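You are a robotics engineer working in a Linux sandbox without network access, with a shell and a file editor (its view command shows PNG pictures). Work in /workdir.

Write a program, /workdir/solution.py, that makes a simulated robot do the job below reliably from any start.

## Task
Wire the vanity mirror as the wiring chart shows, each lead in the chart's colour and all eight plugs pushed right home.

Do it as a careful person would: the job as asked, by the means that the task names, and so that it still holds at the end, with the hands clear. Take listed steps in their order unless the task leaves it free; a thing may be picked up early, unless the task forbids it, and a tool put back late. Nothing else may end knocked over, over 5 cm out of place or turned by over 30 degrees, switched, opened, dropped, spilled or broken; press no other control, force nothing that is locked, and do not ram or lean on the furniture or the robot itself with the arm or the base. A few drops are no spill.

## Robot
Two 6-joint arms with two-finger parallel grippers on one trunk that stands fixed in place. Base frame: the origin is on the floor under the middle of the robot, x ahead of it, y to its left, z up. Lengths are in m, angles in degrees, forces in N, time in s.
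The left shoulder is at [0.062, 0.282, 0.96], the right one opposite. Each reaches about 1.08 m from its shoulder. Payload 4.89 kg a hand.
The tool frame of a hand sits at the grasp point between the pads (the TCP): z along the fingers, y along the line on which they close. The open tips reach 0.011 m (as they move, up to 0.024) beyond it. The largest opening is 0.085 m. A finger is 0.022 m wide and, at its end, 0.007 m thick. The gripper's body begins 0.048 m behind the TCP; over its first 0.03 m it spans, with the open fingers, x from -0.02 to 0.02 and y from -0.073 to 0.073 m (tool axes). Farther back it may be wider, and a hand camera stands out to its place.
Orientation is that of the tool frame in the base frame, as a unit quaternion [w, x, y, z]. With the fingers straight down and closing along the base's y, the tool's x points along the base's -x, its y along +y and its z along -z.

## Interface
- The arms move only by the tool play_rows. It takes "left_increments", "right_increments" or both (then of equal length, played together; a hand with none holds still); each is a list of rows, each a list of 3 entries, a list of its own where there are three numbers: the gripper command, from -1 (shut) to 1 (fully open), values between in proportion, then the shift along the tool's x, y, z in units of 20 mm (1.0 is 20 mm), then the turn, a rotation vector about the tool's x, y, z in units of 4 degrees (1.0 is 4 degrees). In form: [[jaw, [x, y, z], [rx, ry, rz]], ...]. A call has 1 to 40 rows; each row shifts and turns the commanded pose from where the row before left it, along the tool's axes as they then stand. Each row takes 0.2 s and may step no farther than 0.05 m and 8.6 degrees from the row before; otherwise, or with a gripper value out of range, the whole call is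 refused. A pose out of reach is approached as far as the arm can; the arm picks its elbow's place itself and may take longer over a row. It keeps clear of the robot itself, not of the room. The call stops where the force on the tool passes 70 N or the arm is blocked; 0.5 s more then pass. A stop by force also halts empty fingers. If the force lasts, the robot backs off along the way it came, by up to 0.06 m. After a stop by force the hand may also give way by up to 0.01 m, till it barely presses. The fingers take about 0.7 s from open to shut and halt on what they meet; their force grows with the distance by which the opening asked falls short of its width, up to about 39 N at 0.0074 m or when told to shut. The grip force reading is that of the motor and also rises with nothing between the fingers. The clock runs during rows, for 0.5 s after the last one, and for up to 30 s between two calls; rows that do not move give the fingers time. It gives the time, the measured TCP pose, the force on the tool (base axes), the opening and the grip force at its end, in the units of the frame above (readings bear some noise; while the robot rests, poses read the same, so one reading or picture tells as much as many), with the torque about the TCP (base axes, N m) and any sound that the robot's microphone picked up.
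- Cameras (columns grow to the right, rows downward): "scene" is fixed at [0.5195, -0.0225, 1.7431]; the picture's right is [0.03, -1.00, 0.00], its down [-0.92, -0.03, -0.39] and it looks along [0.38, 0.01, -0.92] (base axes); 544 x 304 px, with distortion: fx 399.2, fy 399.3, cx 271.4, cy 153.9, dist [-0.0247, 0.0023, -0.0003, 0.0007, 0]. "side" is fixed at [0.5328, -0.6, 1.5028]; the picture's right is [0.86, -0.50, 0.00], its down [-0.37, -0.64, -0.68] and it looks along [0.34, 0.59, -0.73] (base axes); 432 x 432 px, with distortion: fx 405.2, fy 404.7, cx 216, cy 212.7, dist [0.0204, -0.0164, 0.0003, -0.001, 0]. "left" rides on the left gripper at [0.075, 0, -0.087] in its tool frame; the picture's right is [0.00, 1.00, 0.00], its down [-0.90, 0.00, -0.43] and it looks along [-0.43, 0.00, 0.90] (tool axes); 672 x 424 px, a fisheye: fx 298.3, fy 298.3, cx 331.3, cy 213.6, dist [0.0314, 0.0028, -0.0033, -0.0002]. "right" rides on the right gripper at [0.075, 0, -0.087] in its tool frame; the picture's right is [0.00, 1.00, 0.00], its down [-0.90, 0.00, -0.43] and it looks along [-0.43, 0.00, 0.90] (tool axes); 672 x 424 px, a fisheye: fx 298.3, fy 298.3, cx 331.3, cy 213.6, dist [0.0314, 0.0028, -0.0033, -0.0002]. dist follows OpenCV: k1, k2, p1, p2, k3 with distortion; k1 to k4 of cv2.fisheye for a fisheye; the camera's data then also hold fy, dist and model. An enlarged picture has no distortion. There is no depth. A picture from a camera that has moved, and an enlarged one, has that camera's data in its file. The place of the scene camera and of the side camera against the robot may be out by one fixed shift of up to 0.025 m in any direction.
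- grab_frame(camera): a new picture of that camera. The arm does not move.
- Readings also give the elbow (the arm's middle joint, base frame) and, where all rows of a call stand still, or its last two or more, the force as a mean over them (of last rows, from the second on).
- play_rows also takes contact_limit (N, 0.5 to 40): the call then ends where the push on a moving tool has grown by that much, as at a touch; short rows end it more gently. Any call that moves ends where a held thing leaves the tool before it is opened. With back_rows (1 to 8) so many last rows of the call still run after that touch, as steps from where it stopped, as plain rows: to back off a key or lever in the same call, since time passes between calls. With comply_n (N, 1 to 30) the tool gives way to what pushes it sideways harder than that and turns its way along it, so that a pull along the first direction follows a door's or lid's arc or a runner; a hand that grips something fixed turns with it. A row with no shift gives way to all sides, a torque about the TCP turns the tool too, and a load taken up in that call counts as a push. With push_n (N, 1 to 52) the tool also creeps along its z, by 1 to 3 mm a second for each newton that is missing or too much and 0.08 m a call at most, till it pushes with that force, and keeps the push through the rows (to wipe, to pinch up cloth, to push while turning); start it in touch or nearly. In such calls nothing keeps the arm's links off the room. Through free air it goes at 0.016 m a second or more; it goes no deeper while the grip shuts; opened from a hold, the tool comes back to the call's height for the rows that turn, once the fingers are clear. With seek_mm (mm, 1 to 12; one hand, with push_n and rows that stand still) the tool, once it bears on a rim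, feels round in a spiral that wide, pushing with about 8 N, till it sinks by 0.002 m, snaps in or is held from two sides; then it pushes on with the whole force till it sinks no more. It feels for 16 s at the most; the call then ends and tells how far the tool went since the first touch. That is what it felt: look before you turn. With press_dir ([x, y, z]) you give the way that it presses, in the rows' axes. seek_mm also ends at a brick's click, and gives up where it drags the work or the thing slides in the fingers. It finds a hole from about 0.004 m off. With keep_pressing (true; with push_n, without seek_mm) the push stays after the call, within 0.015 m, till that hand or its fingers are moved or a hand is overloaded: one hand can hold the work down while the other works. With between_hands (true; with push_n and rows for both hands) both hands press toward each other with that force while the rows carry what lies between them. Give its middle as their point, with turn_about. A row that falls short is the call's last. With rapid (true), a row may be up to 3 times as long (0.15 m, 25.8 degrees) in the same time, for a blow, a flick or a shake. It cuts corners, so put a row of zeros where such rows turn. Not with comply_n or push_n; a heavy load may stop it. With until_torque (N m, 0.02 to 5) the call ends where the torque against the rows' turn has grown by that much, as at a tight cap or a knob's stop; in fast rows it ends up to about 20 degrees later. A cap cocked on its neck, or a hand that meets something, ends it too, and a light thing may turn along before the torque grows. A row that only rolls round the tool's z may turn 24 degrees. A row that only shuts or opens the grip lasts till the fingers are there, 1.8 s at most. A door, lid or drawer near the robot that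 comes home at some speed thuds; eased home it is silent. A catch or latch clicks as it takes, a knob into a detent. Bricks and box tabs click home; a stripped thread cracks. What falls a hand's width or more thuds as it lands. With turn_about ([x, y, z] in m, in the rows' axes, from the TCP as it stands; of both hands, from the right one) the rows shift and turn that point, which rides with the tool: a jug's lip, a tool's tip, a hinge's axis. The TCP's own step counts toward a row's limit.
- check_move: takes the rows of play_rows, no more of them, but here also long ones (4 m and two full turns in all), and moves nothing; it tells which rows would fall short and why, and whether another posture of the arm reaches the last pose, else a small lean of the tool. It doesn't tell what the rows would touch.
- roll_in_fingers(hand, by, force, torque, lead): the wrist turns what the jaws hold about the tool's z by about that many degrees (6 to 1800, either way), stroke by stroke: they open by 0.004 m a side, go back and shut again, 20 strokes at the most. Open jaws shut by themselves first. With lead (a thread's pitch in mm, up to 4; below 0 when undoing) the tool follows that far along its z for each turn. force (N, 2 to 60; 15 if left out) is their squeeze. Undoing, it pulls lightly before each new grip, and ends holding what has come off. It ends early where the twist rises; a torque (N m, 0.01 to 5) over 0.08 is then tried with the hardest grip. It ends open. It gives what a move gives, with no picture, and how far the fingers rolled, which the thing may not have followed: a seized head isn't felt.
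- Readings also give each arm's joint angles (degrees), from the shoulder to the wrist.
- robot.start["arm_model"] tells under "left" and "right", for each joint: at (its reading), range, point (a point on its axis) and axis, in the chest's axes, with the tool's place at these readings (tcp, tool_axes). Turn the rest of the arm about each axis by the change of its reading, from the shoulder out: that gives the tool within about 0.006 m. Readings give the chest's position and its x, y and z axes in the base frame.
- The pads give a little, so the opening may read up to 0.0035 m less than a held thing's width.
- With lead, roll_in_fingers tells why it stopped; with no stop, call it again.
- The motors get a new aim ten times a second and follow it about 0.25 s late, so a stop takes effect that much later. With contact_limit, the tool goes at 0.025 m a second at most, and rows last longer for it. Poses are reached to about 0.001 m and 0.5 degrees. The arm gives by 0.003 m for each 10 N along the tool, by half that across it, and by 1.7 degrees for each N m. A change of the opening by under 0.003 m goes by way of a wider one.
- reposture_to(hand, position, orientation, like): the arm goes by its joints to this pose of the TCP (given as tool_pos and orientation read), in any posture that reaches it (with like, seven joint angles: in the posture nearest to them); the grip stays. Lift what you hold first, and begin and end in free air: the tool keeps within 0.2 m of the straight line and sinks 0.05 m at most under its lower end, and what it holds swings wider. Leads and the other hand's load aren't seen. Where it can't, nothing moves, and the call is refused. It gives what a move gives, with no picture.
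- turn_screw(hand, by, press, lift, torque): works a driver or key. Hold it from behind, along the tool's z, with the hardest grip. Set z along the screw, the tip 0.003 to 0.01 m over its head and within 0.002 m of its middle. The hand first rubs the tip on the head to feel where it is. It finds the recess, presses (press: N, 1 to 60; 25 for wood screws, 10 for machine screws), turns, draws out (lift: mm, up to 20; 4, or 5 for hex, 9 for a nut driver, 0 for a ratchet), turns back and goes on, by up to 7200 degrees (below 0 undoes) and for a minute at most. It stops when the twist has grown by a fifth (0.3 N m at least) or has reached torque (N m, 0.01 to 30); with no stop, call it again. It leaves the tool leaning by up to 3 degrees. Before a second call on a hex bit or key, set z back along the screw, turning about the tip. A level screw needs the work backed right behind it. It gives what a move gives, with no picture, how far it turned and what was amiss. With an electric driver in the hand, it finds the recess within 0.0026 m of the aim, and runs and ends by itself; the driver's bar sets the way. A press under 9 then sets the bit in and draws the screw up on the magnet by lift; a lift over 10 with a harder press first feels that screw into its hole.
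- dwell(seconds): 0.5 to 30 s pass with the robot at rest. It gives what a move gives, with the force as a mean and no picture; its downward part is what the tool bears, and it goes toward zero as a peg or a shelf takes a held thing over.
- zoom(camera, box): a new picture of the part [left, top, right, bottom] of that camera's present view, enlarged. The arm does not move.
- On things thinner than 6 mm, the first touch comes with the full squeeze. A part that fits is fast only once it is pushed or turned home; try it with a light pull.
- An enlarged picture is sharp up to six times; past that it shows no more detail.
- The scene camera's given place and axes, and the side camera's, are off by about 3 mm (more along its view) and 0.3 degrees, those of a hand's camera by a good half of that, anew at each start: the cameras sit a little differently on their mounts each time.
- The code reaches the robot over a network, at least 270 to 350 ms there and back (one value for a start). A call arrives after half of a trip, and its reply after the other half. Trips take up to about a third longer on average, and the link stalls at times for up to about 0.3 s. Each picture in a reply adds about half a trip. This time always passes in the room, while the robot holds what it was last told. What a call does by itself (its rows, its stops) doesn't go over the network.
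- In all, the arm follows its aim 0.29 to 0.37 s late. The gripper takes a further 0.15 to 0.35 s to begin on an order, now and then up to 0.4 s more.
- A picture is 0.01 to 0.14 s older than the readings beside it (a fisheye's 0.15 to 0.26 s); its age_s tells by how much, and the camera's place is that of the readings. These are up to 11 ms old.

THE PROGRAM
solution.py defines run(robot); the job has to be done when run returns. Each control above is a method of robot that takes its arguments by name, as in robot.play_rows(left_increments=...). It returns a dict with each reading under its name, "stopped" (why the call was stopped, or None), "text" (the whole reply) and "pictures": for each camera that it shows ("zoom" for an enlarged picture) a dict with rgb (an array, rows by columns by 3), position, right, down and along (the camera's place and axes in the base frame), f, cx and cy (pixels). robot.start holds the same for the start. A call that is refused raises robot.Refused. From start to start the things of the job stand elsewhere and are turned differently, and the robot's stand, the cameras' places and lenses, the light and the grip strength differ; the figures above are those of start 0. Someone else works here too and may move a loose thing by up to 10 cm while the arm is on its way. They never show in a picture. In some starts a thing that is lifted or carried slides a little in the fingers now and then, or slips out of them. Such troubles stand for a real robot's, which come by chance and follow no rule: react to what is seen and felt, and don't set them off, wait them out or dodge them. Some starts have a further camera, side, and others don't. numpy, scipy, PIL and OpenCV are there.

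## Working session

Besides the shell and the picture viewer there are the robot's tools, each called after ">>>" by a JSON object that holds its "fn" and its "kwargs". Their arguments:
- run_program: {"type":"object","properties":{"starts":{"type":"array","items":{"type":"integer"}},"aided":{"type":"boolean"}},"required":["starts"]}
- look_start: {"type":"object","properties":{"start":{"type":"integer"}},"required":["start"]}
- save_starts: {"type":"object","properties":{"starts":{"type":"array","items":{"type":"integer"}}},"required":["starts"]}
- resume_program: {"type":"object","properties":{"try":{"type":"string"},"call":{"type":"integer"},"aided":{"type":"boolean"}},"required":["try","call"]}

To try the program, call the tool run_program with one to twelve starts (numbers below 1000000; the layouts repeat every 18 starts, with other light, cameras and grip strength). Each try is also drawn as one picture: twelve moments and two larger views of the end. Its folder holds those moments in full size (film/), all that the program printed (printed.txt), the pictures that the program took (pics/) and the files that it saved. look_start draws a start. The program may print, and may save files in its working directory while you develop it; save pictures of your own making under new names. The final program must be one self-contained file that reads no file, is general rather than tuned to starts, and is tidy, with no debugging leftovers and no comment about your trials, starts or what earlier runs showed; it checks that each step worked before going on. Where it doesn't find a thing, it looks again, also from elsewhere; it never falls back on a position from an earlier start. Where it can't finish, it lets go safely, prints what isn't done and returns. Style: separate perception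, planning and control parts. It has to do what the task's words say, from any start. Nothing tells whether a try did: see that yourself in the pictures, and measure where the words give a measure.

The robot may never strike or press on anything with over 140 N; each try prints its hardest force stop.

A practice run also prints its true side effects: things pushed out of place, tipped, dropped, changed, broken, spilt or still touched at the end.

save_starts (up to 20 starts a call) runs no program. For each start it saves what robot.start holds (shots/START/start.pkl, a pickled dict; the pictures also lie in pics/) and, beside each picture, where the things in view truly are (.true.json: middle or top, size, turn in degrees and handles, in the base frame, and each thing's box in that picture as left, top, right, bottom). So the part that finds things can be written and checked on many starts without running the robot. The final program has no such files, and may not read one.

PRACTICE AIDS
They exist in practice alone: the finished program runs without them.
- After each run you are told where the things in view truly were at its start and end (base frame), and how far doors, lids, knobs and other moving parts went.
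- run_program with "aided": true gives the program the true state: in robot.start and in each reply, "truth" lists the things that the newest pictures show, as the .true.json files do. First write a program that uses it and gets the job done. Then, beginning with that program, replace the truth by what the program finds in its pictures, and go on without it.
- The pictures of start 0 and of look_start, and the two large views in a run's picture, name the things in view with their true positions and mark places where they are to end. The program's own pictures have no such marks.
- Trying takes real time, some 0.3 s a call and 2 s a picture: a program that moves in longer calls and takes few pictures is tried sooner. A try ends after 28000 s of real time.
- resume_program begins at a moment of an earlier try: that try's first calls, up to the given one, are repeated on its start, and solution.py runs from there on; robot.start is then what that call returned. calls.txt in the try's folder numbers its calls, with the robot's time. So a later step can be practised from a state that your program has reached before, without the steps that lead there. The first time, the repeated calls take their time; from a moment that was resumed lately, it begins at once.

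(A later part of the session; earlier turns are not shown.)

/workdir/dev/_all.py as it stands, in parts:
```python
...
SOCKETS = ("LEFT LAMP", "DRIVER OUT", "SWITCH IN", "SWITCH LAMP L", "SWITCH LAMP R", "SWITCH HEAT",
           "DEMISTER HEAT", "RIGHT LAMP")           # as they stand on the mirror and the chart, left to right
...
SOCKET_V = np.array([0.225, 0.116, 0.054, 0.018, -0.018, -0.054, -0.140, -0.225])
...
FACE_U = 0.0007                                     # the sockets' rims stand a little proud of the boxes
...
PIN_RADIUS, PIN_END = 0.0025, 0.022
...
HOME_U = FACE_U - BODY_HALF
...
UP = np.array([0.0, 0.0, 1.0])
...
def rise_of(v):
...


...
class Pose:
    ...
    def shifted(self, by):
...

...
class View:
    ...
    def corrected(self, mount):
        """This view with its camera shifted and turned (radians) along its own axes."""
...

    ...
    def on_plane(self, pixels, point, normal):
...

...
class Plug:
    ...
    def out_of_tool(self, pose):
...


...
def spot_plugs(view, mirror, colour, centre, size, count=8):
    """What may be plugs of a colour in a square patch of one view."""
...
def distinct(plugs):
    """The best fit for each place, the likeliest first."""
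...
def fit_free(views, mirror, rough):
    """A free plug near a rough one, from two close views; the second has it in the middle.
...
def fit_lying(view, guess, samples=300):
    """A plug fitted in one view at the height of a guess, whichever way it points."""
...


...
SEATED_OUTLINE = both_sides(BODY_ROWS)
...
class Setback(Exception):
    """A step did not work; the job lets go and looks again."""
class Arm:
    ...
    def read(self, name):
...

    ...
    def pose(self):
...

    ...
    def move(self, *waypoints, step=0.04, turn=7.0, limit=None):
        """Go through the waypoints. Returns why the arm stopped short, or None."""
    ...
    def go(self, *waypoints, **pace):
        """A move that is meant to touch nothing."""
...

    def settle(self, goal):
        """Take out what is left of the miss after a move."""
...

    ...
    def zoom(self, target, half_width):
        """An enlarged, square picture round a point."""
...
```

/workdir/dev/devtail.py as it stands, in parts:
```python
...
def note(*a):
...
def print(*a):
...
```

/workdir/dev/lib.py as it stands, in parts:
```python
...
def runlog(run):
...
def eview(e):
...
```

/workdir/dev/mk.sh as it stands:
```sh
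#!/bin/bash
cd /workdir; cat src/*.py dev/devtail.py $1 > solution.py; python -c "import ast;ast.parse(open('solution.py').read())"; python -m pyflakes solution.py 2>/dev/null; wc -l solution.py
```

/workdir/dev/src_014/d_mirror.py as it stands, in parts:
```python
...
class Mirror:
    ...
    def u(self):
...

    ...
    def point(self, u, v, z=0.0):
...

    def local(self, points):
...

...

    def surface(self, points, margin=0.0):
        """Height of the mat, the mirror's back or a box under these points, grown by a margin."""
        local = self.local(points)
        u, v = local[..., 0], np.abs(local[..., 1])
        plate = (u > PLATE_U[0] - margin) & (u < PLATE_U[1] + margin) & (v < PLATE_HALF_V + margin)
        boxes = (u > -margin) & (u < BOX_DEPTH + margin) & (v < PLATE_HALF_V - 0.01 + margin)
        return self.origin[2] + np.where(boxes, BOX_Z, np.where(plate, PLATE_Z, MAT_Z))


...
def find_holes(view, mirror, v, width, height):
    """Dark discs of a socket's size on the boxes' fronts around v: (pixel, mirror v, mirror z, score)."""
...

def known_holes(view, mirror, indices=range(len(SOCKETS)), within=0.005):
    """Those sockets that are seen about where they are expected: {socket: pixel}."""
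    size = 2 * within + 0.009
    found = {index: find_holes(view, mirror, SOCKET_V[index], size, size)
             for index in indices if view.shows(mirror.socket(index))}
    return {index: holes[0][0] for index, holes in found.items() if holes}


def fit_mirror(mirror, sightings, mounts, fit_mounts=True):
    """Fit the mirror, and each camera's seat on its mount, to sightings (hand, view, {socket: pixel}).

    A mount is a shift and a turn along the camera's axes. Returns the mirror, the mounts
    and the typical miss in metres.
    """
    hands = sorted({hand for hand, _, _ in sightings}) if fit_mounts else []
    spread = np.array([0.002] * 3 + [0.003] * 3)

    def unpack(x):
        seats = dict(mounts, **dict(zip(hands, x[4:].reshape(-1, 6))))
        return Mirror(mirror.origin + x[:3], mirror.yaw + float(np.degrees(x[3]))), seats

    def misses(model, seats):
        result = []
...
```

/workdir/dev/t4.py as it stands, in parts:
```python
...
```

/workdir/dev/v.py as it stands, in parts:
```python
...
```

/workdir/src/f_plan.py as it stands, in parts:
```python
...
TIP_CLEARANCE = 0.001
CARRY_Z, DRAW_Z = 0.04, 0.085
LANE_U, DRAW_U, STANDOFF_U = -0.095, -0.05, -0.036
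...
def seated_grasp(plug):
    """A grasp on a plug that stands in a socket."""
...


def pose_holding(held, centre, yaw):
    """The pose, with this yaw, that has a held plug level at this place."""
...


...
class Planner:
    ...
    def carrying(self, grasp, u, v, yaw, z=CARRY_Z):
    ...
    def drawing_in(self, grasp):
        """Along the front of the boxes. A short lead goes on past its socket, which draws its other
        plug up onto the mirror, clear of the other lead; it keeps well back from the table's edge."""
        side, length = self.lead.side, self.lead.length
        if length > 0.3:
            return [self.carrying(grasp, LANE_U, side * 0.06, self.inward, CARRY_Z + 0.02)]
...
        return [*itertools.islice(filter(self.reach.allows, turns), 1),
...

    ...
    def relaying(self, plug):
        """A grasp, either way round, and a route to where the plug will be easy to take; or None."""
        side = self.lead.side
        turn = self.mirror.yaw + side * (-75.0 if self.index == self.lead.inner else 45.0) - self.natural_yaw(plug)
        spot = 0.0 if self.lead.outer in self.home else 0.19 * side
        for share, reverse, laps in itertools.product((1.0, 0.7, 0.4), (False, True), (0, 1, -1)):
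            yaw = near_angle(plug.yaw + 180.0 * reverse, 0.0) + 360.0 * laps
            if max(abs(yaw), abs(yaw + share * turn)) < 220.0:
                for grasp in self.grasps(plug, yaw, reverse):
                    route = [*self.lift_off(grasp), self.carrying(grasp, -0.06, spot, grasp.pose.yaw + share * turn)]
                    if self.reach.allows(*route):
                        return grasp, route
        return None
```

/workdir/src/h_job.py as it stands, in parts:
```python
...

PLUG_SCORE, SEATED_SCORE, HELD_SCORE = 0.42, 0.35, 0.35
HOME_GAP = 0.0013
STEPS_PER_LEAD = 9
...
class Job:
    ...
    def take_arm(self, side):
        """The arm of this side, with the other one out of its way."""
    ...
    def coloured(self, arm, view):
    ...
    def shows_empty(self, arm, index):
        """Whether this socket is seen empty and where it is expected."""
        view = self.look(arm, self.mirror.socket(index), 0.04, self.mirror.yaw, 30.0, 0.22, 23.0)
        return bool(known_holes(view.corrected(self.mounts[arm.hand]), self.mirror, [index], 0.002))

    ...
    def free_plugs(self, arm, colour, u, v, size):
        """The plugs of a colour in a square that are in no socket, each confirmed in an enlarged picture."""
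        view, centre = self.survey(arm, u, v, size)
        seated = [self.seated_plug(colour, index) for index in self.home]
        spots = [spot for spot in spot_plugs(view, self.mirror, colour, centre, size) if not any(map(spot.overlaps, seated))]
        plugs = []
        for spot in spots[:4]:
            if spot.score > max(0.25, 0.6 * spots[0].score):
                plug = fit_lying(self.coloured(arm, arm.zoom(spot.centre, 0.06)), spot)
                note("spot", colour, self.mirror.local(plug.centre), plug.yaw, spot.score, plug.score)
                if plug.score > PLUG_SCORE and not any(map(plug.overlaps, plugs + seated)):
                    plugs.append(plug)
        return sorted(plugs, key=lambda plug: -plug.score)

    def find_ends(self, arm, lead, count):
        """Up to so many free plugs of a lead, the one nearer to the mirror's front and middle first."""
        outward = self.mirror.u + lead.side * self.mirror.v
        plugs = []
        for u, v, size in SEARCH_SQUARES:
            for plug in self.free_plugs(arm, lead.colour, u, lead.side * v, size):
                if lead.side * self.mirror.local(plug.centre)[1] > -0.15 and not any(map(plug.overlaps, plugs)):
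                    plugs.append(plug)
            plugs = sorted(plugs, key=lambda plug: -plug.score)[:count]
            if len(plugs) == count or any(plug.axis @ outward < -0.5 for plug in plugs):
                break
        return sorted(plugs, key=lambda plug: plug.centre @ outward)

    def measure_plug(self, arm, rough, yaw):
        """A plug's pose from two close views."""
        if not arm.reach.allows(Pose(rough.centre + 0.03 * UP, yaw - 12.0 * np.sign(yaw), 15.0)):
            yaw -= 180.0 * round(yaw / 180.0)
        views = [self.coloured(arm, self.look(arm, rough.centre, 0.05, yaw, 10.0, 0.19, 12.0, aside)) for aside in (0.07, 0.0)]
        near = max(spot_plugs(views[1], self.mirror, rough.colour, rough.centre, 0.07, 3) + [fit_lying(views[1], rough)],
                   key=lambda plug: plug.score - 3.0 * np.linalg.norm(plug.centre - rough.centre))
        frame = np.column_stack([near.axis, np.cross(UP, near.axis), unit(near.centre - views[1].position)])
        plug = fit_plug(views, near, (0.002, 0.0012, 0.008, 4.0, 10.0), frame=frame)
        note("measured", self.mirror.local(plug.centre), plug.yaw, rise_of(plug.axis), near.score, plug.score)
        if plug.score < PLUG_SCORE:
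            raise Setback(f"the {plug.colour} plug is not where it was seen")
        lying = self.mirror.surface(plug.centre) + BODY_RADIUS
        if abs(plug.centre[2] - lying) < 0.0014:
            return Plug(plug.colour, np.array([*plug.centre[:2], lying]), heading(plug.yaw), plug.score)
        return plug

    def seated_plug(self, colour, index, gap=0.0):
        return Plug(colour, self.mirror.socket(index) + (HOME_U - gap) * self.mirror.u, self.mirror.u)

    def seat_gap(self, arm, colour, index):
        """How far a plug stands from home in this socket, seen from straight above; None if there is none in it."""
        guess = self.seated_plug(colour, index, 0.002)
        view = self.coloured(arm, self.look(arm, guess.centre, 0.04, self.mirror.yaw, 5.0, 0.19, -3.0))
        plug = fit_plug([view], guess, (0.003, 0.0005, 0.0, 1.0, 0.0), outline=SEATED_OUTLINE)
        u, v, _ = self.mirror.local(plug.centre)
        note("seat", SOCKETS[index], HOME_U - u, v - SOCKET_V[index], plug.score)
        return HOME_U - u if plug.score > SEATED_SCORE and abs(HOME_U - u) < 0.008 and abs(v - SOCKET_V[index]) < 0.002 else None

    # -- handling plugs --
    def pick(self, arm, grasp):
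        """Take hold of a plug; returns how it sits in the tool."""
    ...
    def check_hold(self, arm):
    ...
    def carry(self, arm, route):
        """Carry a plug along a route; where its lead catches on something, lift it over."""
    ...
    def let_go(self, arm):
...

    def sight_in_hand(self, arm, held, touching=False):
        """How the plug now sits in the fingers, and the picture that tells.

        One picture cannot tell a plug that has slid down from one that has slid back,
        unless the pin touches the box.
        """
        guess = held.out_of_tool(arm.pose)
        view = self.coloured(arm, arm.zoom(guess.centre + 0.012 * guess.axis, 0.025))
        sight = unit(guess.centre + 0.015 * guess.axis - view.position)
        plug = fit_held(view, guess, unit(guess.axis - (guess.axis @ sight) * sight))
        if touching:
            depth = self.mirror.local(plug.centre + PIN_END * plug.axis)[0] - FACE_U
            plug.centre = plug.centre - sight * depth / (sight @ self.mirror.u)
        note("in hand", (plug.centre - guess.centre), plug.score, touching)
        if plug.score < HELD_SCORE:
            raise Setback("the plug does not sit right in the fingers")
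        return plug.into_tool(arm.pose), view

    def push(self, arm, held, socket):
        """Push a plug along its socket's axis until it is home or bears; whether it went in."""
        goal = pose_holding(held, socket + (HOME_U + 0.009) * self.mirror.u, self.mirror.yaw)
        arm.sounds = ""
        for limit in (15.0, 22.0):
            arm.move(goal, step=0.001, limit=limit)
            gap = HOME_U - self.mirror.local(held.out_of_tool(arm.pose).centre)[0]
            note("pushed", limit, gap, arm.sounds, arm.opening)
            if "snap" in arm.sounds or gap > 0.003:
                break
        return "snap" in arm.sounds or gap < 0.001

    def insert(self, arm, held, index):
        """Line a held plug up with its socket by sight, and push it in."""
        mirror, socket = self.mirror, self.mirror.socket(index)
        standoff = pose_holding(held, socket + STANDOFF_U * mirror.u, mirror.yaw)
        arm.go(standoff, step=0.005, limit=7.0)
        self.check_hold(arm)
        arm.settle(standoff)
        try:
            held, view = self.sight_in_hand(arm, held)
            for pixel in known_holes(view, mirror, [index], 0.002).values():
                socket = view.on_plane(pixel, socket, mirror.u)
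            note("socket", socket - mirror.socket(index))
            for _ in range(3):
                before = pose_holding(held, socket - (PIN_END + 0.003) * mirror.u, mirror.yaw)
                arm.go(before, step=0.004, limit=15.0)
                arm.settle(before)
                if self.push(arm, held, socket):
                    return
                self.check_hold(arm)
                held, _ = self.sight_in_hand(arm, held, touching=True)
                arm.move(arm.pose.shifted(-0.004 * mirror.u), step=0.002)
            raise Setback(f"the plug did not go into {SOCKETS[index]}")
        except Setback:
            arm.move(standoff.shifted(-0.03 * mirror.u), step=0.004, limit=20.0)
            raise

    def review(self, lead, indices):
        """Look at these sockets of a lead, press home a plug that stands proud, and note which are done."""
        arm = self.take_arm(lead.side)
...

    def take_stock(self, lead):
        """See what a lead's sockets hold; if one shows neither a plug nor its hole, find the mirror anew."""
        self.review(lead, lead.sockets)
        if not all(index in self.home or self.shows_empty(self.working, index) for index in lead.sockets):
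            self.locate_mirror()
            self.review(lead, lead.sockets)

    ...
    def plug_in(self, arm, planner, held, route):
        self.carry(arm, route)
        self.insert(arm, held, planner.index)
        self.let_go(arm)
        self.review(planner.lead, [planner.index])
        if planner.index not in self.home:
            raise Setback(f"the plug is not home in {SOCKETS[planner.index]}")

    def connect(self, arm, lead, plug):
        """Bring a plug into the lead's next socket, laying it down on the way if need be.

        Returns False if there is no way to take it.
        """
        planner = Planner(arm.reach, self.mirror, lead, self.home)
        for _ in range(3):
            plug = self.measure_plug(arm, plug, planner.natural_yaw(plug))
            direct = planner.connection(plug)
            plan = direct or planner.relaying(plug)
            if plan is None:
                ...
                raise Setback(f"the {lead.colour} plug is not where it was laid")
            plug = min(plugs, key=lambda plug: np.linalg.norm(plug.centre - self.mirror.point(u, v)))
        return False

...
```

```bash
cd /workdir && grep -B5 -A3 -E "pushed \S+ \S+  " runs/016_start27/notes.txt | cut -c1-110; grep -h -E "seat .* (-0.00[12]|0.001)[0-9]? " runs/016*/notes.txt | grep -v "0\.[01][0-9]*$"; grep -h "pushed" runs/016*/notes.txt | awk '{print $5}' | sort -g | awk '{a[NR]=$1} END{print a[1],a[int(NR*.1)],a[int(NR/2)],a[int(NR*.9)],a[NR-6],NR}'; grep -h seat runs/016*/notes.txt | awk '{print $NF}' | sort -g | tr '\n' ' ' | cut -c1-200;  grep -h "in hand" runs/016*/notes.txt | awk '{print $(NF-1)}' | sort -g | tr '\n' ' ' | cut -c1-100; echo; grep -h measured runs/016*/notes.txt | awk '{print $NF}' | sort -g | tr '\n' ' ' | cut -c1-200; grep -c "socket \[0.0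, 0.0, 0.0\]" runs/016*/notes.txt | tr '\n' ' '
```

```text
[318 t768] measured [45.9, -290.7, -24.3] -37.9097 -10.6577 0.7213 0.7812
[318 t768] plan direct RIGHT LAMP -37.9097 6.0 0.021
[325 t783] picked 0.0117 0.0002 38.0
[330 t799] in hand [0.3, 0.2, 0.4] 0.6301 False
[330 t799] socket [-0.0, 0.2, 0.8]
[335 t811] pushed 15.0 0.0024  0.0117
[336 t815] pushed 22.0 -0.001 snap 0.0117
[340 t822] seat RIGHT LAMP -0.0019 -0.0003 0.6479
[342 t826] seat SWITCH HEAT -0.0012 -0.0003 0.9033
[68 t159] seat SWITCH IN 0.0007 0.0011 0.5311
[278 t658] seat LEFT LAMP 0.0011 0.0003 0.6362
[340 t822] seat RIGHT LAMP -0.0019 -0.0003 0.6479
[342 t826] seat SWITCH HEAT -0.0012 -0.0003 0.9033
[344 t830] seat DEMISTER HEAT -0.0021 -0.0005 0.9003
[346 t834] seat SWITCH LAMP R -0.0011 -0.0003 0.6917
[348 t838] seat RIGHT LAMP -0.002 -0.0002 0.6515
[355 t853] seat SWITCH LAMP L -0.0015 -0.0006 0.689
[99 t233] seat DRIVER OUT 0.0005 0.0011 0.4878
[110 t271] seat DRIVER OUT 0.0007 0.001 0.4541
[246 t632] seat LEFT LAMP 0.0011 0.0001 0.6359
[378 t958] seat DRIVER OUT 0.0007 0.0012 0.4293
[382 t964] seat LEFT LAMP 0.0012 0.0001 0.6333
[293 t728] seat LEFT LAMP 0.0012 0.0003 0.6446
[426 t1058] seat LEFT LAMP 0.0012 0.0003 0.6524
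[65 t150] seat SWITCH IN 0.0007 0.001 0.5637
-0.001 -0.0004 0.0002 0.001 0.0015 101
0.0495 0.0817 0.1036 0.1216 0.1434 0.1894 0.4293 0.4393 0.4541 0.4878 0.4908 0.4921 0.5037 0.5048 0.5074 0.5139 0.5311 0.552 0.5531 0.5547 0.5637 0.5672 0.5695 0.5832 0.5864 0.5939 0.6088 0.6096 0.609
0.501 0.5126 0.541 0.5443 0.5582 0.5689 0.5722 0.5962 0.5984 0.6151 0.6191 0.6244 0.63 0.6301 0.6306

0.056 0.4695 0.4871 0.5075 0.5091 0.5287 0.5298 0.5345 0.5451 0.5509 0.5522 0.5626 0.6081 0.61 0.6113 0.6237 0.6305 0.6399 0.6402 0.6407 0.642 0.6458 0.6465 0.6515 0.6552 0.6569 0.6579 0.6583 0.6621 0
runs/016_start21/notes.txt:0 runs/016_start23/notes.txt:0 runs/016_start24/notes.txt:0 runs/016_start25/notes.txt:0 runs/016_start26/notes.txt:0 runs/016_start27/notes.txt:0 runs/016_start29/notes.txt:0 runs/016_start30/notes.txt:0 runs/016_start31/notes.txt:0 runs/016_start32/notes.txt:0 runs/016_start33/notes.txt:0 runs/016_start35/notes.txt:0 
```

```bash
cd /workdir/dev && python v.py 200 8 016_start27:-9,-8,-7,-6,-5,-4,-3,-2 016_start33:-9,-8,-7,-6,-5,-4,-3,-2 016_start32:-9,-8,-7,-6,-5,-4,-3,-2 016_start24:-9,-8,-7,-6,-5,-4,-3,-2
```

```text
(no output)
```

View /workdir/dev/m0.png

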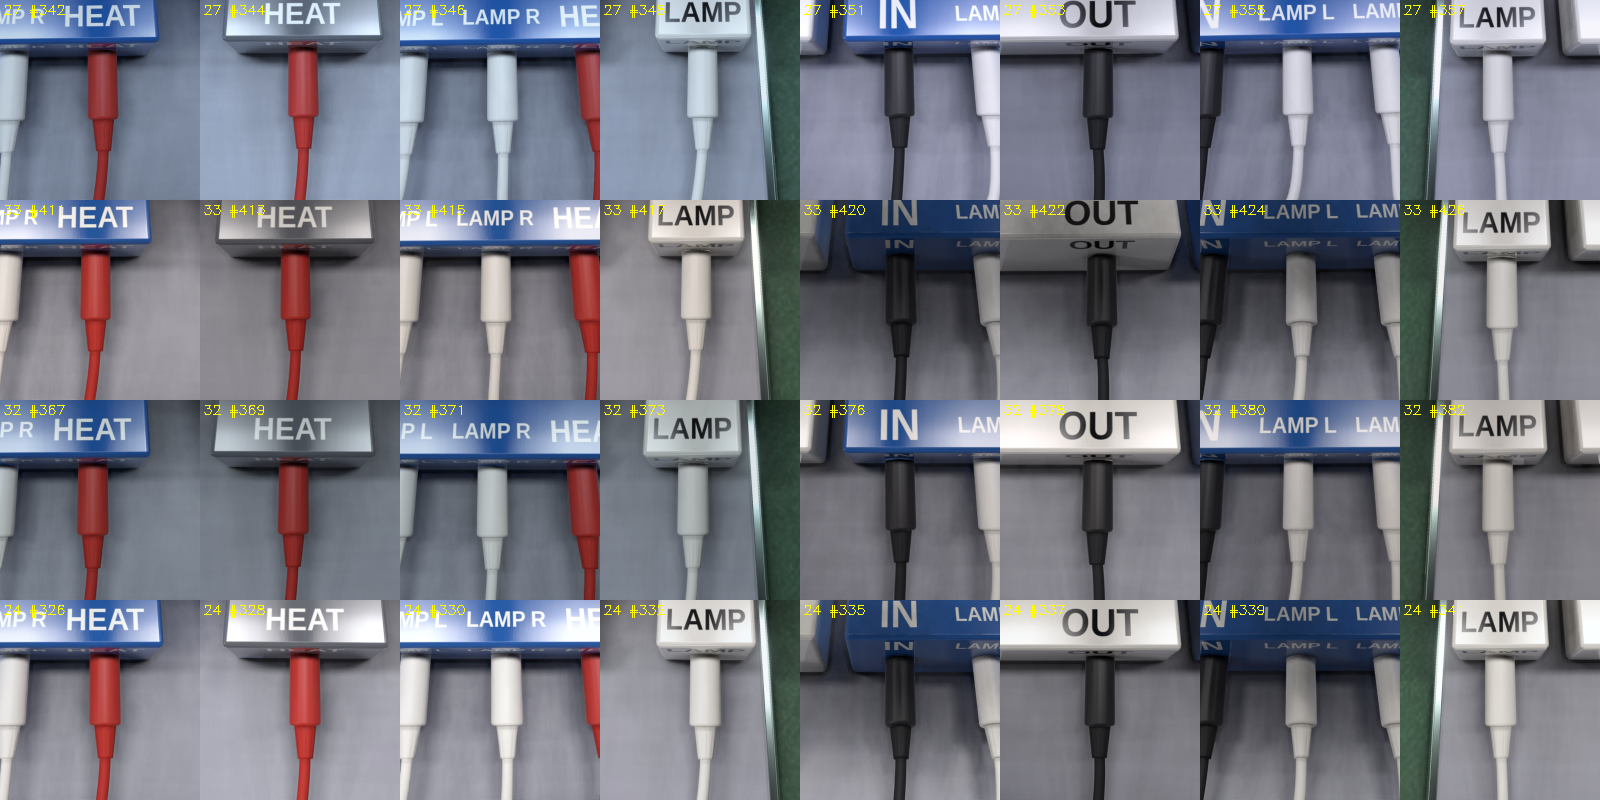

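```bash
cd /workdir && python - <<'E'
p='src/d_mirror.py'; s=open(p).read()
s=s.replace('''    def surface(self, points''','''    def nudged(self, index, by):
        """This mirror, slid and turned as by a push that moves one socket so far along u."""
        v, gyration = SOCKET_V[index], 0.2
        share = by / (gyration ** 2 + v ** 2)
        return Mirror(self.origin + share * gyration ** 2 * self.u, self.yaw - float(np.degrees(share * v)))

    def surface(self, points''')
s=s.replace("def fit_mirror(mirror, sightings, mounts, fit_mounts=True):","def fit_mirror(mirror, sightings, mounts):")
s=s.replace("hands = sorted({hand for hand, _, _ in sightings}) if fit_mounts else []","hands = sorted({hand for hand, _, _ in sightings})")
s=s.replace("def known_holes(view, mirror, indices=range(len(SOCKETS)), within=0.005):","def known_holes(view, mirror, indices, within):")
open(p,'w').write(s)

p='src/f_plan.py'; s=open(p).read()
s=s.replace('CARRY_Z, DRAW_Z = 0.04, 0.085','CARRY_Z, DRAW_Z = 0.04, 0.105')
s=s.replace('''        turns = (self.carrying(grasp, DRAW_U, side * v, self.inward, DRAW_Z) for v in np.arange(0.2 - length, 0.1, 0.02))
        return [*itertools.islice(filter(self.reach.allows, turns), 1),
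                self.carrying(grasp, STANDOFF_U, SOCKET_V[self.index], self.mirror.yaw, DRAW_Z - 0.02)]''','''        turns = (self.carrying(grasp, DRAW_U, side * v, self.inward, DRAW_Z) for v in np.arange(0.205 - length, 0.05, 0.02))
        return [self.carrying(grasp, DRAW_U - 0.015, side * 0.06, self.inward, DRAW_Z),
                *itertools.islice(filter(self.reach.allows, turns), 1),
                self.carrying(grasp, STANDOFF_U, SOCKET_V[self.index], self.mirror.yaw, DRAW_Z - 0.04)]''')
s=s.replace("side * (-75.0 if self.index == self.lead.inner else 45.0)","side * (-95.0 if self.index == self.lead.inner else 45.0)")
s=s.replace("self.carrying(grasp, -0.06, spot, grasp.pose.yaw + share * turn)","self.carrying(grasp, -0.045, spot, grasp.pose.yaw + share * turn)")
open(p,'w').write(s)

p='src/h_job.py'; s=open(p).read()
s=s.replace('''PLUG_SCORE, SEATED_SCORE, HELD_SCORE = 0.42, 0.35, 0.35
HOME_GAP = 0.0013''','''PLUG_SCORE, SURE_SCORE, SEATED_SCORE, HELD_SCORE = 0.42, 0.56, 0.3, 0.35
HOME_GAP, ENTERED_GAP = 0.0013, 0.008       # from a plug's body to its socket''')
s=s.replace('''        spots = [spot for spot in spot_plugs(view, self.mirror, colour, centre, size) if not any(map(spot.overlaps, seated))]
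        plugs = []
        for spot in spots[:4]:
            if spot.score > max(0.25, 0.6 * spots[0].score):
                plug = fit_lying(self.coloured(arm, arm.zoom(spot.centre, 0.06)), spot)
                note("spot", colour, self.mirror.local(plug.centre), plug.yaw, spot.score, plug.score)
                if plug.score > PLUG_SCORE and not any(map(plug.overlaps, plugs + seated)):
                    plugs.append(plug)
        return sorted(plugs, key=lambda plug: -plug.score)
''','''        spots = [spot for spot in distinct(spot_plugs(view, self.mirror, colour, centre, size))
                 if not any(map(spot.overlaps, seated))]
        plugs = [fit_lying(self.coloured(arm, arm.zoom(spot.centre, 0.06)), spot)
                 for spot in spots[:4] if spot.score > max(0.25, 0.6 * spots[0].score)]
        for plug in plugs: note("spot", colour, self.mirror.local(plug.centre), plug.yaw, plug.score)
        return [plug for plug in plugs if plug.score > PLUG_SCORE and not any(map(plug.overlaps, seated))]
''')
s=s.replace('''            for plug in self.free_plugs(arm, lead.colour, u, lead.side * v, size):
                if lead.side * self.mirror.local(plug.centre)[1] > -0.15 and not any(map(plug.overlaps, plugs)):
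                    plugs.append(plug)
            plugs = sorted(plugs, key=lambda plug: -plug.score)[:count]
            if len(plugs) == count or any(plug.axis @ outward < -0.5 for plug in plugs):
                break
''','''            plugs += [plug for plug in self.free_plugs(arm, lead.colour, u, lead.side * v, size)
                      if lead.side * self.mirror.local(plug.centre)[1] > -0.15]
            plugs = distinct(plugs)[:count]
            sure = [plug for plug in plugs if plug.score > SURE_SCORE]
            if len(sure) == count or any(plug.axis @ outward < -0.5 for plug in sure):
                plugs = sure
                break
''')
a=s.index("        near = max(spot_plugs("); b=s.index("    def seated_plug(")
s=s[:a]+'''        plug = fit_free(views, self.mirror, rough)
        note("measured", self.mirror.local(plug.centre), plug.yaw, rise_of(plug.axis), 0, plug.score)
        if plug.score < PLUG_SCORE:
            raise Setback(f"the {plug.colour} plug is not where it was seen")
        return plug

'''+s[b:]
s=s.replace('''        guess = self.seated_plug(colour, index, 0.002)
''','''        guess = self.seated_plug(colour, index, 0.001)
''')
s=s.replace("(0.003, 0.0005, 0.0, 1.0, 0.0), outline=SEATED_OUTLINE)","(0.003, 0.001, 0.0, 1.0, 0.0), outline=SEATED_OUTLINE)")
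s=s.replace('''        return HOME_U - u if plug.score > SEATED_SCORE and abs(HOME_U - u) < 0.008 and abs(v - SOCKET_V[index]) < 0.002 else None
''','''        in_line = abs(HOME_U - u) < ENTERED_GAP and abs(v - SOCKET_V[index]) < 0.003 and plug.axis @ self.mirror.u > 0.99
        return HOME_U - u if plug.score > SEATED_SCORE and in_line else None
''')
a=s.index("    def push("); b=s.index("    def take_stock(")
s=s[:a]+'''    def push(self, arm, held, socket):
        """Push a plug along its socket's axis till it bears; whether it snapped home, and whether its pin went in."""
        goal = pose_holding(held, socket + (HOME_U + 0.008) * self.mirror.u, self.mirror.yaw)
        arm.sounds = ""
        for limit in (12.0, 18.0):
            arm.move(goal, step=0.0007, limit=limit)
            gap = HOME_U - (held.out_of_tool(arm.pose).centre - socket) @ self.mirror.u
            note("pushed", limit, gap, arm.sounds, arm.opening)
            if "snap" in arm.sounds or gap > ENTERED_GAP:
                break
        return "snap" in arm.sounds, gap < ENTERED_GAP

    def insert(self, arm, held, index):
        """Line a held plug up with its socket by sight and push it in; whether it snapped home."""
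        mirror = self.mirror
        standoff = pose_holding(held, mirror.socket(index) + STANDOFF_U * mirror.u, mirror.yaw)
        arm.go(standoff, step=0.005, limit=7.0)
        self.check_hold(arm)
        arm.settle(standoff)
        held, view = self.sight_in_hand(arm, held)
        holes = known_holes(view, mirror, [index], 0.006)
        if not holes:
            raise Setback(f"the socket {SOCKETS[index]} is not seen")
        socket = view.on_plane(holes[index], mirror.origin, UP)
        note("socket", socket - mirror.socket(index))
        for _ in range(3):
            before = pose_holding(held, socket - (PIN_END + 0.003) * mirror.u, mirror.yaw)
            arm.go(before, step=0.004, limit=12.0)
            arm.settle(before)
            snapped, entered = self.push(arm, held, socket)
            if snapped or entered:
                return snapped
            self.check_hold(arm)
            held, _ = self.sight_in_hand(arm, held, socket)
            arm.move(arm.pose.shifted(-0.004 * mirror.u), step=0.002)
        raise Setback(f"the plug did not go into {SOCKETS[index]}")

    def review(self, lead, indices, doubtful=False):
        """Look at these sockets of a lead, press home a plug that may stand proud, and note which are done."""
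        arm = self.take_arm(lead.side)
        for index in indices:
            self.home.discard(index)
            gap, allowed = self.seat_gap(arm, lead.colour, index), HOME_GAP
            if gap is not None and (doubtful or gap > allowed):
                held = self.pick(arm, seated_grasp(self.seated_plug(lead.colour, index, gap)))
                self.push(arm, held, self.mirror.socket(index))
                self.let_go(arm)
                gap, allowed = self.seat_gap(arm, lead.colour, index), 2 * HOME_GAP
            if gap is not None and gap <= allowed:
                self.home.add(index)
                if abs(gap) > HOME_GAP:
                    note("nudged", gap)
                    self.mirror = self.mirror.nudged(index, -gap)

'''+s[b:]
s=s.replace('''        self.carry(arm, route)
        self.insert(arm, held, planner.index)
        self.let_go(arm)
        self.review(planner.lead, [planner.index])
''','''        self.carry(arm, route)
        try:
            snapped = self.insert(arm, held, planner.index)
        except Setback:
            arm.move(arm.pose.shifted(-0.025 * self.mirror.u), step=0.004, limit=15.0)
            raise
        self.let_go(arm)
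        self.review(planner.lead, [planner.index], doubtful=not snapped)
''')
s=s.replace('''    def sight_in_hand(self, arm, held, touching=False):''','''    def sight_in_hand(self, arm, held, touched=None):''')
s=s.replace('''        unless the pin touches the box.
''','''        unless the pin is known to have touched the box beside a socket.
''')
s=s.replace('''        if touching:
            depth = self.mirror.local(plug.centre + PIN_END * plug.axis)[0] - FACE_U
''','''        if touched is not None:
            depth = (plug.centre + PIN_END * plug.axis - touched) @ self.mirror.u - FACE_U
''')
s=s.replace('plug.score, touching)','plug.score, touched is not None)')
s=s.replace('''            plug = min(plugs, key=lambda plug: np.linalg.norm(plug.centre - self.mirror.point(u, v)))
''','''            plug = max(plugs, key=lambda plug: plug.score - 2.0 * np.linalg.norm(plug.centre - self.mirror.point(u, v)))
''')
s=s.replace("self.mirror, [index], 0.002))","self.mirror, [index], 0.003))")
open(p,'w').write(s)
E
bash dev/mk.sh; cd dev; python t4.py | cut -c1-60; cat > t12.py <<'E'
from lib import *
import re
for run in sys.argv[1:]:
    log=runlog(run); notes=open(f'/workdir/runs/{run}/notes.txt').read(); out=[]
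    for e in log:
        if 'sight_in_hand' in e['by'] and re.search(r'\[%d t\d+\] socket'%e['n'],notes):
            m=Mirror(*e['mirror']); v=eview(e); i=int(np.argmin(np.abs(SOCKET_V-m.local(e['pose']['p'])[1])))
            h=find_holes(v,m,SOCKET_V[i],0.021,0.021)
            out.append('%d:%s %.2f%s'%(i,np.round((v.on_plane(h[0][0],m.origin,UP)-m.socket(i))[:2]*1000,1),h[0][3],'/%.2f'%h[1][3] if len(h)>1 else '') if h else 'NONE')
    print(run[9:],' '.join(out))
E
python t12.py $(cd ../runs; ls -d 016*)
```

```text
1359 solution.py
1 black 1 [6, 6, (6, 6.0), [([-0.06, 0.06, 0.1], -90), ([-0.
1 red -1 [6, 6, (6, 6.0), [([-0.06, -0.06, 0.1], 90), ([-0.0
1 white 1 [4, 4, (4, 15.0), [([-0.09, 0.06, 0.06], -90), ([-
1 white -1 [4, 4, (4, 15.0), [([-0.09, -0.06, 0.06], 90), ([
10 black 1 [6, 6, (6, 6.0), [([-0.06, 0.06, 0.1], -90), ([-0
10 red -1 [6, 6, (6, 6.0), [([-0.06, -0.06, 0.1], 90), ([-0.
10 white 1 [4, 4, (4, 25.0), [([-0.09, 0.06, 0.06], -90), ([
10 white -1 [4, 4, (4, 15.0), [([-0.09, -0.06, 0.06], 90), (
2 black 1 [6, 6, (6, 6.0), [([-0.06, 0.06, 0.1], -90), ([-0.
2 red -1 [6, 6, (6, 6.0), [([-0.06, -0.06, 0.1], 90), ([-0.0
2 white 1 [4, 4, (4, 15.0), [([-0.09, 0.06, 0.06], -90), ([-
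2 white -1 [4, 4, (4, 15.0), [([-0.09, -0.06, 0.06], 90), ([
4 black 1 [6, 6, (6, 25.0), [([-0.07, 0.06, 0.1], -90), ([-0
4 red -1 [6, 6, (6, 25.0), [([-0.07, -0.06, 0.1], 90), ([-0.
4 white 1 [4, 4, None, [([-0.09, 0.06, 0.06], -90), ([-0.04,
4 white -1 [4, 4, None, [([-0.09, -0.06, 0.06], 90), ([-0.04
21 2:[0.1 0.2] 0.44 1:[-0.1  0.1] 0.64 5:[-0.1  0.2] 0.48 6:[0. 0.] 0.45 3:[-0.   0.2] 0.48 0:[0.7 0.4] 0.61 4:[-0.1 -0.2] 0.49 7:[-0.5 -0. ] 0.58
23 2:[ 0.4 -0. ] 0.51 1:[ 0.  -0.3] 0.65 5:[0.2 0. ] 0.51 6:[ 0.4 -0.1] 0.48 3:[ 0.2 -0.1] 0.51 0:[-0.3 -0.3] 0.66 4:[ 0.3 -0. ] 0.52 7:[ 0.8 -0.1] 0.62
24 2:[0.3 0.4] 0.59 1:[-0.   0.2] 0.74 5:[-0.4  0.1] 0.59 6:[-0.2 -0.1] 0.52 3:[-0.2 -0. ] 0.57 0:[0.3 0.1] 0.72 4:[ 0.1 -0.2] 0.56 7:[-0.4 -0.2] 0.70
25 2:[-0.1 -0.1] 0.49 1:[ 0.1 -0.1] 0.62 5:[-0.1 -0. ] 0.50 6:[-0.2  0. ] 0.46 3:[ 0.4 -0.3] 0.47 0:[ 1.  -0.2] 0.59 4:[-0.   0.2] 0.51 7:[-0.3  0.3] 0.60
26 2:[ 0. -0.] 0.50 1:[-0.  -0.2] 0.65 5:[0.3 0.2] 0.52 6:[0.6 0.1] 0.49 3:[-0.2  0. ] 0.51 0:[-0.2 -0. ] 0.62 0:[-0. -0.] 0.66 4:[0.3 0.2] 0.51 7:[0.6 0.2] 0.65
27 2:[0.  0.1] 0.57 1:[0.3 0.3] 0.72 5:[-0.  0.] 0.57 6:[0.4 0.1] 0.53 3:[0.4 0.1] 0.57 0:[0.1 0. ] 0.73 4:[-0.3  0.1] 0.56 7:[0.9 0.2] 0.71
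29 2:[-0.2 -0. ] 0.53 1:[ 0.2 -0. ] 0.65 5:[0.2 0.3] 0.54 6:[-0.1  0.3] 0.49 3:[-0.1  0. ] 0.53 0:[0.6 0.3] 0.65 4:[ 0.1 -0.1] 0.54 7:[-0.6  0.3] 0.64
30 2:[-0.   0.3] 0.55 1:[0.2 0. ] 0.69 5:[ 0.2 -0.2] 0.51 6:[ 0.2 -0.2] 0.49 3:[0.3 0.1] 0.55 0:[0.1 0.4] 0.66 4:[-0.  -0.3] 0.51 7:[ 0.1 -0. ] 0.64
31 2:[-0.1 -0. ] 0.51 1:[ 0.1 -0.1] 0.64 5:[0.2 0.2] 0.50 6:[0.1 0.3] 0.47 3:[ 0.2 -0. ] 0.52 0:[ 0.8 -0.1] 0.63 4:[0.5 0.2] 0.50 7:[0.5 0.1] 0.67
32 2:[ 0.4 -0.1] 0.55 1:[ 0.  -0.3] 0.68 5:[-0.1  0.2] 0.56 6:[0.3 0.1] 0.52 3:[0.3 0. ] 0.55 0:[-0.2 -0.3] 0.67 4:[-0.3  0.2] 0.57 7:[0.6 0.2] 0.71
33 2:[0.5 0.1] 0.56 1:[0.4 0. ] 0.69 5:[0.2 0. ] 0.53 6:[ 0.5 -0. ] 0.50 3:[0.8 0. ] 0.56 0:[-0.2 -0.1] 0.65 4:[0.  0.1] 0.55 7:[1.  0.1] 0.68
35 2:[-0.4  0.3] 0.54 1:[0.  0.2] 0.65 5:[0.1 0.1] 0.53 6:[-0.  -0.2] 0.52 3:[-0.1  0.3] 0.54 0:[-0.1  0.3] 0.67 4:[ 0.2 -0.2] 0.54 7:[-0.   0.1] 0.67 7:[ 0.5 -0.2] 0.66
```

```bash
cd /workdir && python - <<'E'
p='src/h_job.py'; s=open(p).read()
old='''        holes = known_holes(view, mirror, [index], 0.006)
        if not holes:
            raise Setback(f"the socket {SOCKETS[index]} is not seen")
        socket = view.on_plane(holes[index], mirror.origin, UP)
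'''
assert old in s
s=s.replace(old,'''        socket = sight_socket(view, mirror, index)
        if socket is None:
            raise Setback(f"the socket {SOCKETS[index]} is not seen")
''')
s=s.replace('''        return bool(known_holes(view.corrected(self.mounts[arm.hand]), self.mirror, [index], 0.003))''','''        return bool(known_holes(view.corrected(self.mounts[arm.hand]), self.mirror, [index], 0.003))''')
open(p,'w').write(s)
p='src/d_mirror.py'; s=open(p).read()
s=s.replace('''def fit_mirror(''','''def sight_socket(view, mirror, index):
    """A socket's place from one slanting view, or None. The mirror may have slid, but can hardly have risen."""
    for pixel in known_holes(view, mirror, [index], 0.006).values():
        height = mirror.local(view.on_plane(pixel, mirror.origin, mirror.u))[2]
        return view.on_plane(pixel, mirror.point(0.0, 0.0, np.clip(height, -0.0005, 0.0005)), UP)
    return None


def fit_mirror(''')
open(p,'w').write(s)
E
bash dev/mk.sh; sed -n '/    def push(/,/    def take_stock/p' src/h_job.py
```

```text
1366 solution.py
    def push(self, arm, held, socket):
        """Push a plug along its socket's axis till it bears; whether it snapped home, and whether its pin went in."""
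        goal = pose_holding(held, socket + (HOME_U + 0.008) * self.mirror.u, self.mirror.yaw)
        arm.sounds = ""
        for limit in (12.0, 18.0):
            arm.move(goal, step=0.0007, limit=limit)
            gap = HOME_U - (held.out_of_tool(arm.pose).centre - socket) @ self.mirror.u
            note("pushed", limit, gap, arm.sounds, arm.opening)
            if "snap" in arm.sounds or gap > ENTERED_GAP:
                break
        return "snap" in arm.sounds, gap < ENTERED_GAP

    def insert(self, arm, held, index):
        """Line a held plug up with its socket by sight and push it in; whether it snapped home."""
        mirror = self.mirror
        standoff = pose_holding(held, mirror.socket(index) + STANDOFF_U * mirror.u, mirror.yaw)
        arm.go(standoff, step=0.005, limit=7.0)
        self.check_hold(arm)
        arm.settle(standoff)
        held, view = self.sight_in_hand(arm, held)
        socket = sight_socket(view, mirror, index)
        if socket is None:
            raise Setback(f"the socket {SOCKETS[index]} is not seen")
        note("socket", socket - mirror.socket(index))
        for _ in range(3):
            before = pose_holding(held, socket - (PIN_END + 0.003) * mirror.u, mirror.yaw)
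            arm.go(before, step=0.004, limit=12.0)
            arm.settle(before)
            snapped, entered = self.push(arm, held, socket)
            if snapped or entered:
                return snapped
            self.check_hold(arm)
            held, _ = self.sight_in_hand(arm, held, socket)
            arm.move(arm.pose.shifted(-0.004 * mirror.u), step=0.002)
        raise Setback(f"the plug did not go into {SOCKETS[index]}")

    def review(self, lead, indices, doubtful=False):
        """Look at these sockets of a lead, press home a plug that may stand proud, and note which are done."""
        arm = self.take_arm(lead.side)
        for index in indices:
            self.home.discard(index)
            gap, allowed = self.seat_gap(arm, lead.colour, index), HOME_GAP
            if gap is not None and (doubtful or gap > allowed):
                held = self.pick(arm, seated_grasp(self.seated_plug(lead.colour, index, gap)))
                self.push(arm, held, self.mirror.socket(index))
                self.let_go(arm)
                gap, allowed = self.seat_gap(arm, lead.colour, index), 2 * HOME_GAP
            if gap is not None and gap <= allowed:
                self.home.add(index)
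                if abs(gap) > HOME_GAP:
                    note("nudged", gap)
                    self.mirror = self.mirror.nudged(index, -gap)

    def take_stock(self, lead):
```

>>> {"fn": "run_program", "kwargs": {"starts": [1008,1009,1010,1012,1018,1024,1016,1017]}}

```text
start 1008: the simulator could not run this start; take another

start 1009: the simulator could not run this start; take another

start 1010: the simulator could not run this start; take another

start 1012: the simulator could not run this start; take another

start 1018: the simulator could not run this start; take another

start 1024: the simulator could not run this start; take another

start 1016: the simulator could not run this start; take another

start 1017: the simulator could not run this start; take another
```

```bash
cd /workdir && ls runs | tail -12 && df -h /workdir /tmp | cat && du -sh runs && free -m | head -2 && python -c "import ast;ast.parse(open('solution.py').read());print('parses')" && ls -la runs/017* 2>/dev/null | head -20
```

```text
016_start31
016_start32
016_start33
016_start35
017_start1008
017_start1009
017_start1010
017_start1012
017_start1016
017_start1017
017_start1018
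017_start1024
Filesystem      Size  Used Avail Use% Mounted on
/dev/vda        252G  3.3G   78G   4% /
/dev/vda        252G  3.3G   78G   4% /
1.8G	runs
               total        used        free      shared  buff/cache   available
Mem:            3987         259        3825          13          52        3727
parses
runs/017_start1008:
total 92
drwxr-xr-x  4 agent agent  4096 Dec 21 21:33 .
drwxr-xr-x 53 agent agent  4096 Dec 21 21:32 ..
drwxr-xr-x  2 agent agent 12288 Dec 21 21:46 .link
-rw-r--r--  1 agent agent  2511 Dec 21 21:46 notes.txt
drwxr-xr-x  2 agent agent  4096 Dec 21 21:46 pics
-rw-r--r--  1 agent agent     0 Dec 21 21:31 printed.txt
-rw-r--r--  1 agent agent 65449 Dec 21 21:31 solution.py

runs/017_start1009:
total 92
drwxr-xr-x  4 agent agent  4096 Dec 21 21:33 .
drwxr-xr-x 53 agent agent  4096 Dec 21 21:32 ..
drwxr-xr-x  2 agent agent 12288 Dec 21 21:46 .link
-rw-r--r--  1 agent agent  2497 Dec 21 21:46 notes.txt
drwxr-xr-x  2 agent agent  4096 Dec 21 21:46 pics
-rw-r--r--  1 agent agent     0 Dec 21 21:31 printed.txt
-rw-r--r--  1 agent agent 65449 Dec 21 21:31 solution.py
```

>>> {"fn": "run_program", "kwargs": {"starts": [36,52]}}

```text
start 36: the program ran to its end; ended at 973 s after 378 calls; force stops 0; side effects: none; picture: runs/018_start36/film.png
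truly, at the start (base frame, m): black lead middle [0.833, 0.355, 0.746]; black plug middle [0.693, 0.36, 0.749], turned -92.0 degrees; black plug middle [0.974, 0.349, 0.749], turned -92.0 degrees; white lead middle [0.863, 0.285, 0.746]; white plug middle [0.688, 0.293, 0.749], turned -93.0 degrees; white plug middle [1.039, 0.277, 0.749], turned -93.0 degrees; red lead middle [0.843, -0.385, 0.746]; red plug middle [0.703, -0.375, 0.749], turned -94.0 degrees; red plug middle [0.984, -0.395, 0.749], turned -94.0 degrees; white lead middle [0.866, -0.32, 0.746]; white plug middle [0.69, -0.32, 0.749], turned -90.0 degrees; white plug middle [1.041, -0.319, 0.749], turned -90.0 degrees
truly, at the end (base frame, m): black lead middle [0.72, 0.064, 0.766]; black plug middle [0.798, 0.032, 0.773], turned 91.0 degrees; black plug middle [0.798, 0.094, 0.774], turned -91.0 degrees; white lead middle [0.72, 0.111, 0.767]; white plug middle [0.798, -0.004, 0.774], turned 90.0 degrees; white plug middle [0.799, 0.203, 0.773], turned -91.0 degrees; red lead middle [0.722, -0.109, 0.765]; red plug middle [0.798, -0.076, 0.774], turned 90.0 degrees; red plug middle [0.797, -0.162, 0.774], turned -90.0 degrees; white lead middle [0.717, -0.143, 0.766]; white plug middle [0.798, -0.04, 0.774], turned 90.0 degrees; white plug middle [0.797, -0.247, 0.773], turned -90.0 degrees
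All eight plugs are home.

start 52: the program ran to its end; ended at 1029 s after 374 calls; force stops 0; side effects: none; picture: runs/018_start52/film.png
truly, at the start (base frame, m): black lead middle [0.845, 0.418, 0.746]; black plug middle [0.705, 0.432, 0.749], turned -96.0 degrees; black plug middle [0.985, 0.404, 0.749], turned -96.0 degrees; white lead middle [0.815, 0.353, 0.746]; white plug middle [0.64, 0.345, 0.749], turned -87.0 degrees; white plug middle [0.991, 0.362, 0.749], turned -87.0 degrees; red lead middle [0.846, -0.297, 0.746]; red plug middle [0.706, -0.298, 0.749], turned -89.0 degrees; red plug middle [0.987, -0.295, 0.749], turned -89.0 degrees; white lead middle [0.83, -0.255, 0.746]; white plug middle [0.654, -0.257, 0.749], turned -89.0 degrees; white plug middle [1.005, -0.252, 0.749], turned -89.0 degrees
truly, at the end (base frame, m): black lead middle [0.666, 0.123, 0.765]; black plug middle [0.743, 0.085, 0.774], turned 90.0 degrees; black plug middle [0.744, 0.148, 0.774], turned -91.0 degrees; white lead middle [0.665, 0.164, 0.767]; white plug middle [0.743, 0.05, 0.774], turned 90.0 degrees; white plug middle [0.744, 0.257, 0.774], turned -91.0 degrees; red lead middle [0.669, -0.065, 0.772]; red plug middle [0.743, -0.022, 0.774], turned 90.0 degrees; red plug middle [0.743, -0.109, 0.774], turned -90.0 degrees; white lead middle [0.663, -0.086, 0.764]; white plug middle [0.743, 0.014, 0.774], turned 90.0 degrees; white plug middle [0.743, -0.193, 0.774], turned -90.0 degrees
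All eight plugs are home.
```

```bash
cd /workdir && for d in runs/017_*; do echo "$d $(stat -c %y $d/notes.txt | cut -c12-19) PRINT:$(grep -c PRINT $d/notes.txt) snag:$(grep -c snag $d/notes.txt) | $(tail -1 $d/notes.txt | cut -c1-90)"; done; grep -h -E "PRINT|HEARD|nudged|anew" runs/017_*/notes.txt runs/018_*/notes.txt | cut -c1-150; echo; for d in runs/018_*; do grep -E "pushed|snag|plan|socket" $d/notes.txt | cut -c1-80 | sed 's/^\[[0-9]* t[0-9]*\] //' | tr '\n' ';'; echo; echo; done; grep -h pushed runs/017_*/notes.txt | awk '{print $4,($6=="snap")}' | sort | uniq -c
```

```text
runs/017_start1008 21:46:26 PRINT:0 snag:0 | [213 t565] pushed 12.0 0.0046  0.0115
runs/017_start1009 21:46:18 PRINT:0 snag:0 | [201 t536] plan direct LEFT LAMP 40.3993 -6.9059 0.021
runs/017_start1010 21:46:29 PRINT:0 snag:0 | [207 t546] spot white [11.5, 213.8, 28.5] 177.7554 0.4235
runs/017_start1012 21:46:27 PRINT:0 snag:0 | [221 t544] seat DEMISTER HEAT 0.0005 0.0003 0.8982
runs/017_start1016 21:46:11 PRINT:0 snag:0 | [210 t547] picked 0.0115 -0.0001 35.9
runs/017_start1017 21:46:25 PRINT:0 snag:0 | [215 t551] pushed 12.0 -0.0002 snap 0.0119
runs/017_start1018 21:46:15 PRINT:0 snag:0 | [207 t534] picked 0.0119 0.0007 33.9
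runs/017_start1024 21:46:19 PRINT:0 snag:0 | [186 t535] socket [0.0, 0.0, -0.2]
[172 t465] lay anew SWITCH HEAT
[178 t487] HEARD pop
[378 t973] PRINT All eight plugs are home.
[169 t454] lay anew SWITCH HEAT
[176 t475] HEARD pop
[374 t1029] PRINT All eight plugs are home.

plan relay SWITCH IN -1.4337 4.2678 0.021;plan direct SWITCH IN -98.8411 2.4601 0.021;socket [-0.0, -0.2, -0.1];pushed 12.0 0.0066  0.0115;pushed 18.0 0.0031 snap 0.0115;plan direct DRIVER OUT 52.7492 5.9836 0.021;socket [-0.0, -0.2, 0.2];pushed 12.0 0.0026  0.0115;pushed 18.0 0.0006 snap 0.0115;plan relay SWITCH HEAT -2.7464 4.3811 0.021;plan direct SWITCH HEAT 96.7854 5.6322 0.021;socket [-0.0, -0.0, 0.3];pushed 12.0 -0.0003 snap 0.0116;plan direct DEMISTER HEAT -43.8614 5.5712 0.021;socket [0.0, 0.1, -0.0];pushed 12.0 -0.0002 snap 0.012;plan direct SWITCH LAMP L -169.858 5.5531 0.0258;socket [-0.0, -0.3, -0.1];pushed 12.0 0.0031  0.0117;pushed 18.0 0.0011 snap 0.0117;plan direct LEFT LAMP 40.9924 -7.2251 0.021;socket [-0.0, -0.1, 0.4];pushed 12.0 0.0002 snap 0.0121;plan direct SWITCH LAMP R 167.5737 5.4805 0.0258;socket [0.0, 0.1, 0.3];pushed 12.0 -0.0001 snap 0.0121;plan direct RIGHT LAMP -34.0869 -4.3547 0.021;socket [-0.0, -0.2, 0.1];pushed 12.0 0.0032  0.0123;pushed 18.0 0.001 snap 0.0123;

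plan relay SWITCH IN -4.9163 4.1872 0.021;plan direct SWITCH IN -100.8291 5.9431 0.021;socket [0.0, 0.0, 0.3];pushed 12.0 0.0 snap 0.0118;plan direct DRIVER OUT 44.1631 5.6185 0.021;socket [0.0, 0.1, 0.1];pushed 12.0 -0.0001 snap 0.0114;plan direct SWITCH HEAT 168.7349 5.1051 0.0258;socket [0.0, 0.0, 0.0];pushed 12.0 0.0043  0.0114;pushed 18.0 0.0006 snap 0.0114;socket [0.0, 0.0, -0.0];pushed 12.0 0.0022  0.0118;pushed 18.0 0.0004 snap 0.0118;plan direct DEMISTER HEAT -80.8043 5.1603 0.021;socket [0.0, 0.1, 0.2];pushed 12.0 -0.0003 snap 0.0117;plan direct SWITCH LAMP L -164.528 5.4708 0.0258;socket [0.0, 0.1, 0.2];pushed 12.0 -0.0001 snap 0.0117;plan direct LEFT LAMP 42.2011 -7.3326 0.021;socket [-0.0, -0.0, 0.1];pushed 12.0 -0.0001 snap 0.0116;plan direct SWITCH LAMP R 173.0451 5.4269 0.0242;socket [0.0, 0.3, -0.2];pushed 12.0 0.0003 snap 0.012;plan direct RIGHT LAMP -35.8196 -4.7769 0.021;socket [-0.0, -0.1, 0.5];pushed 12.0 0.0078  0.0121;pushed 18.0 -0.0018 snap 0.0121;

     12 12.0 0
     21 12.0 1
     11 18.0 1
```

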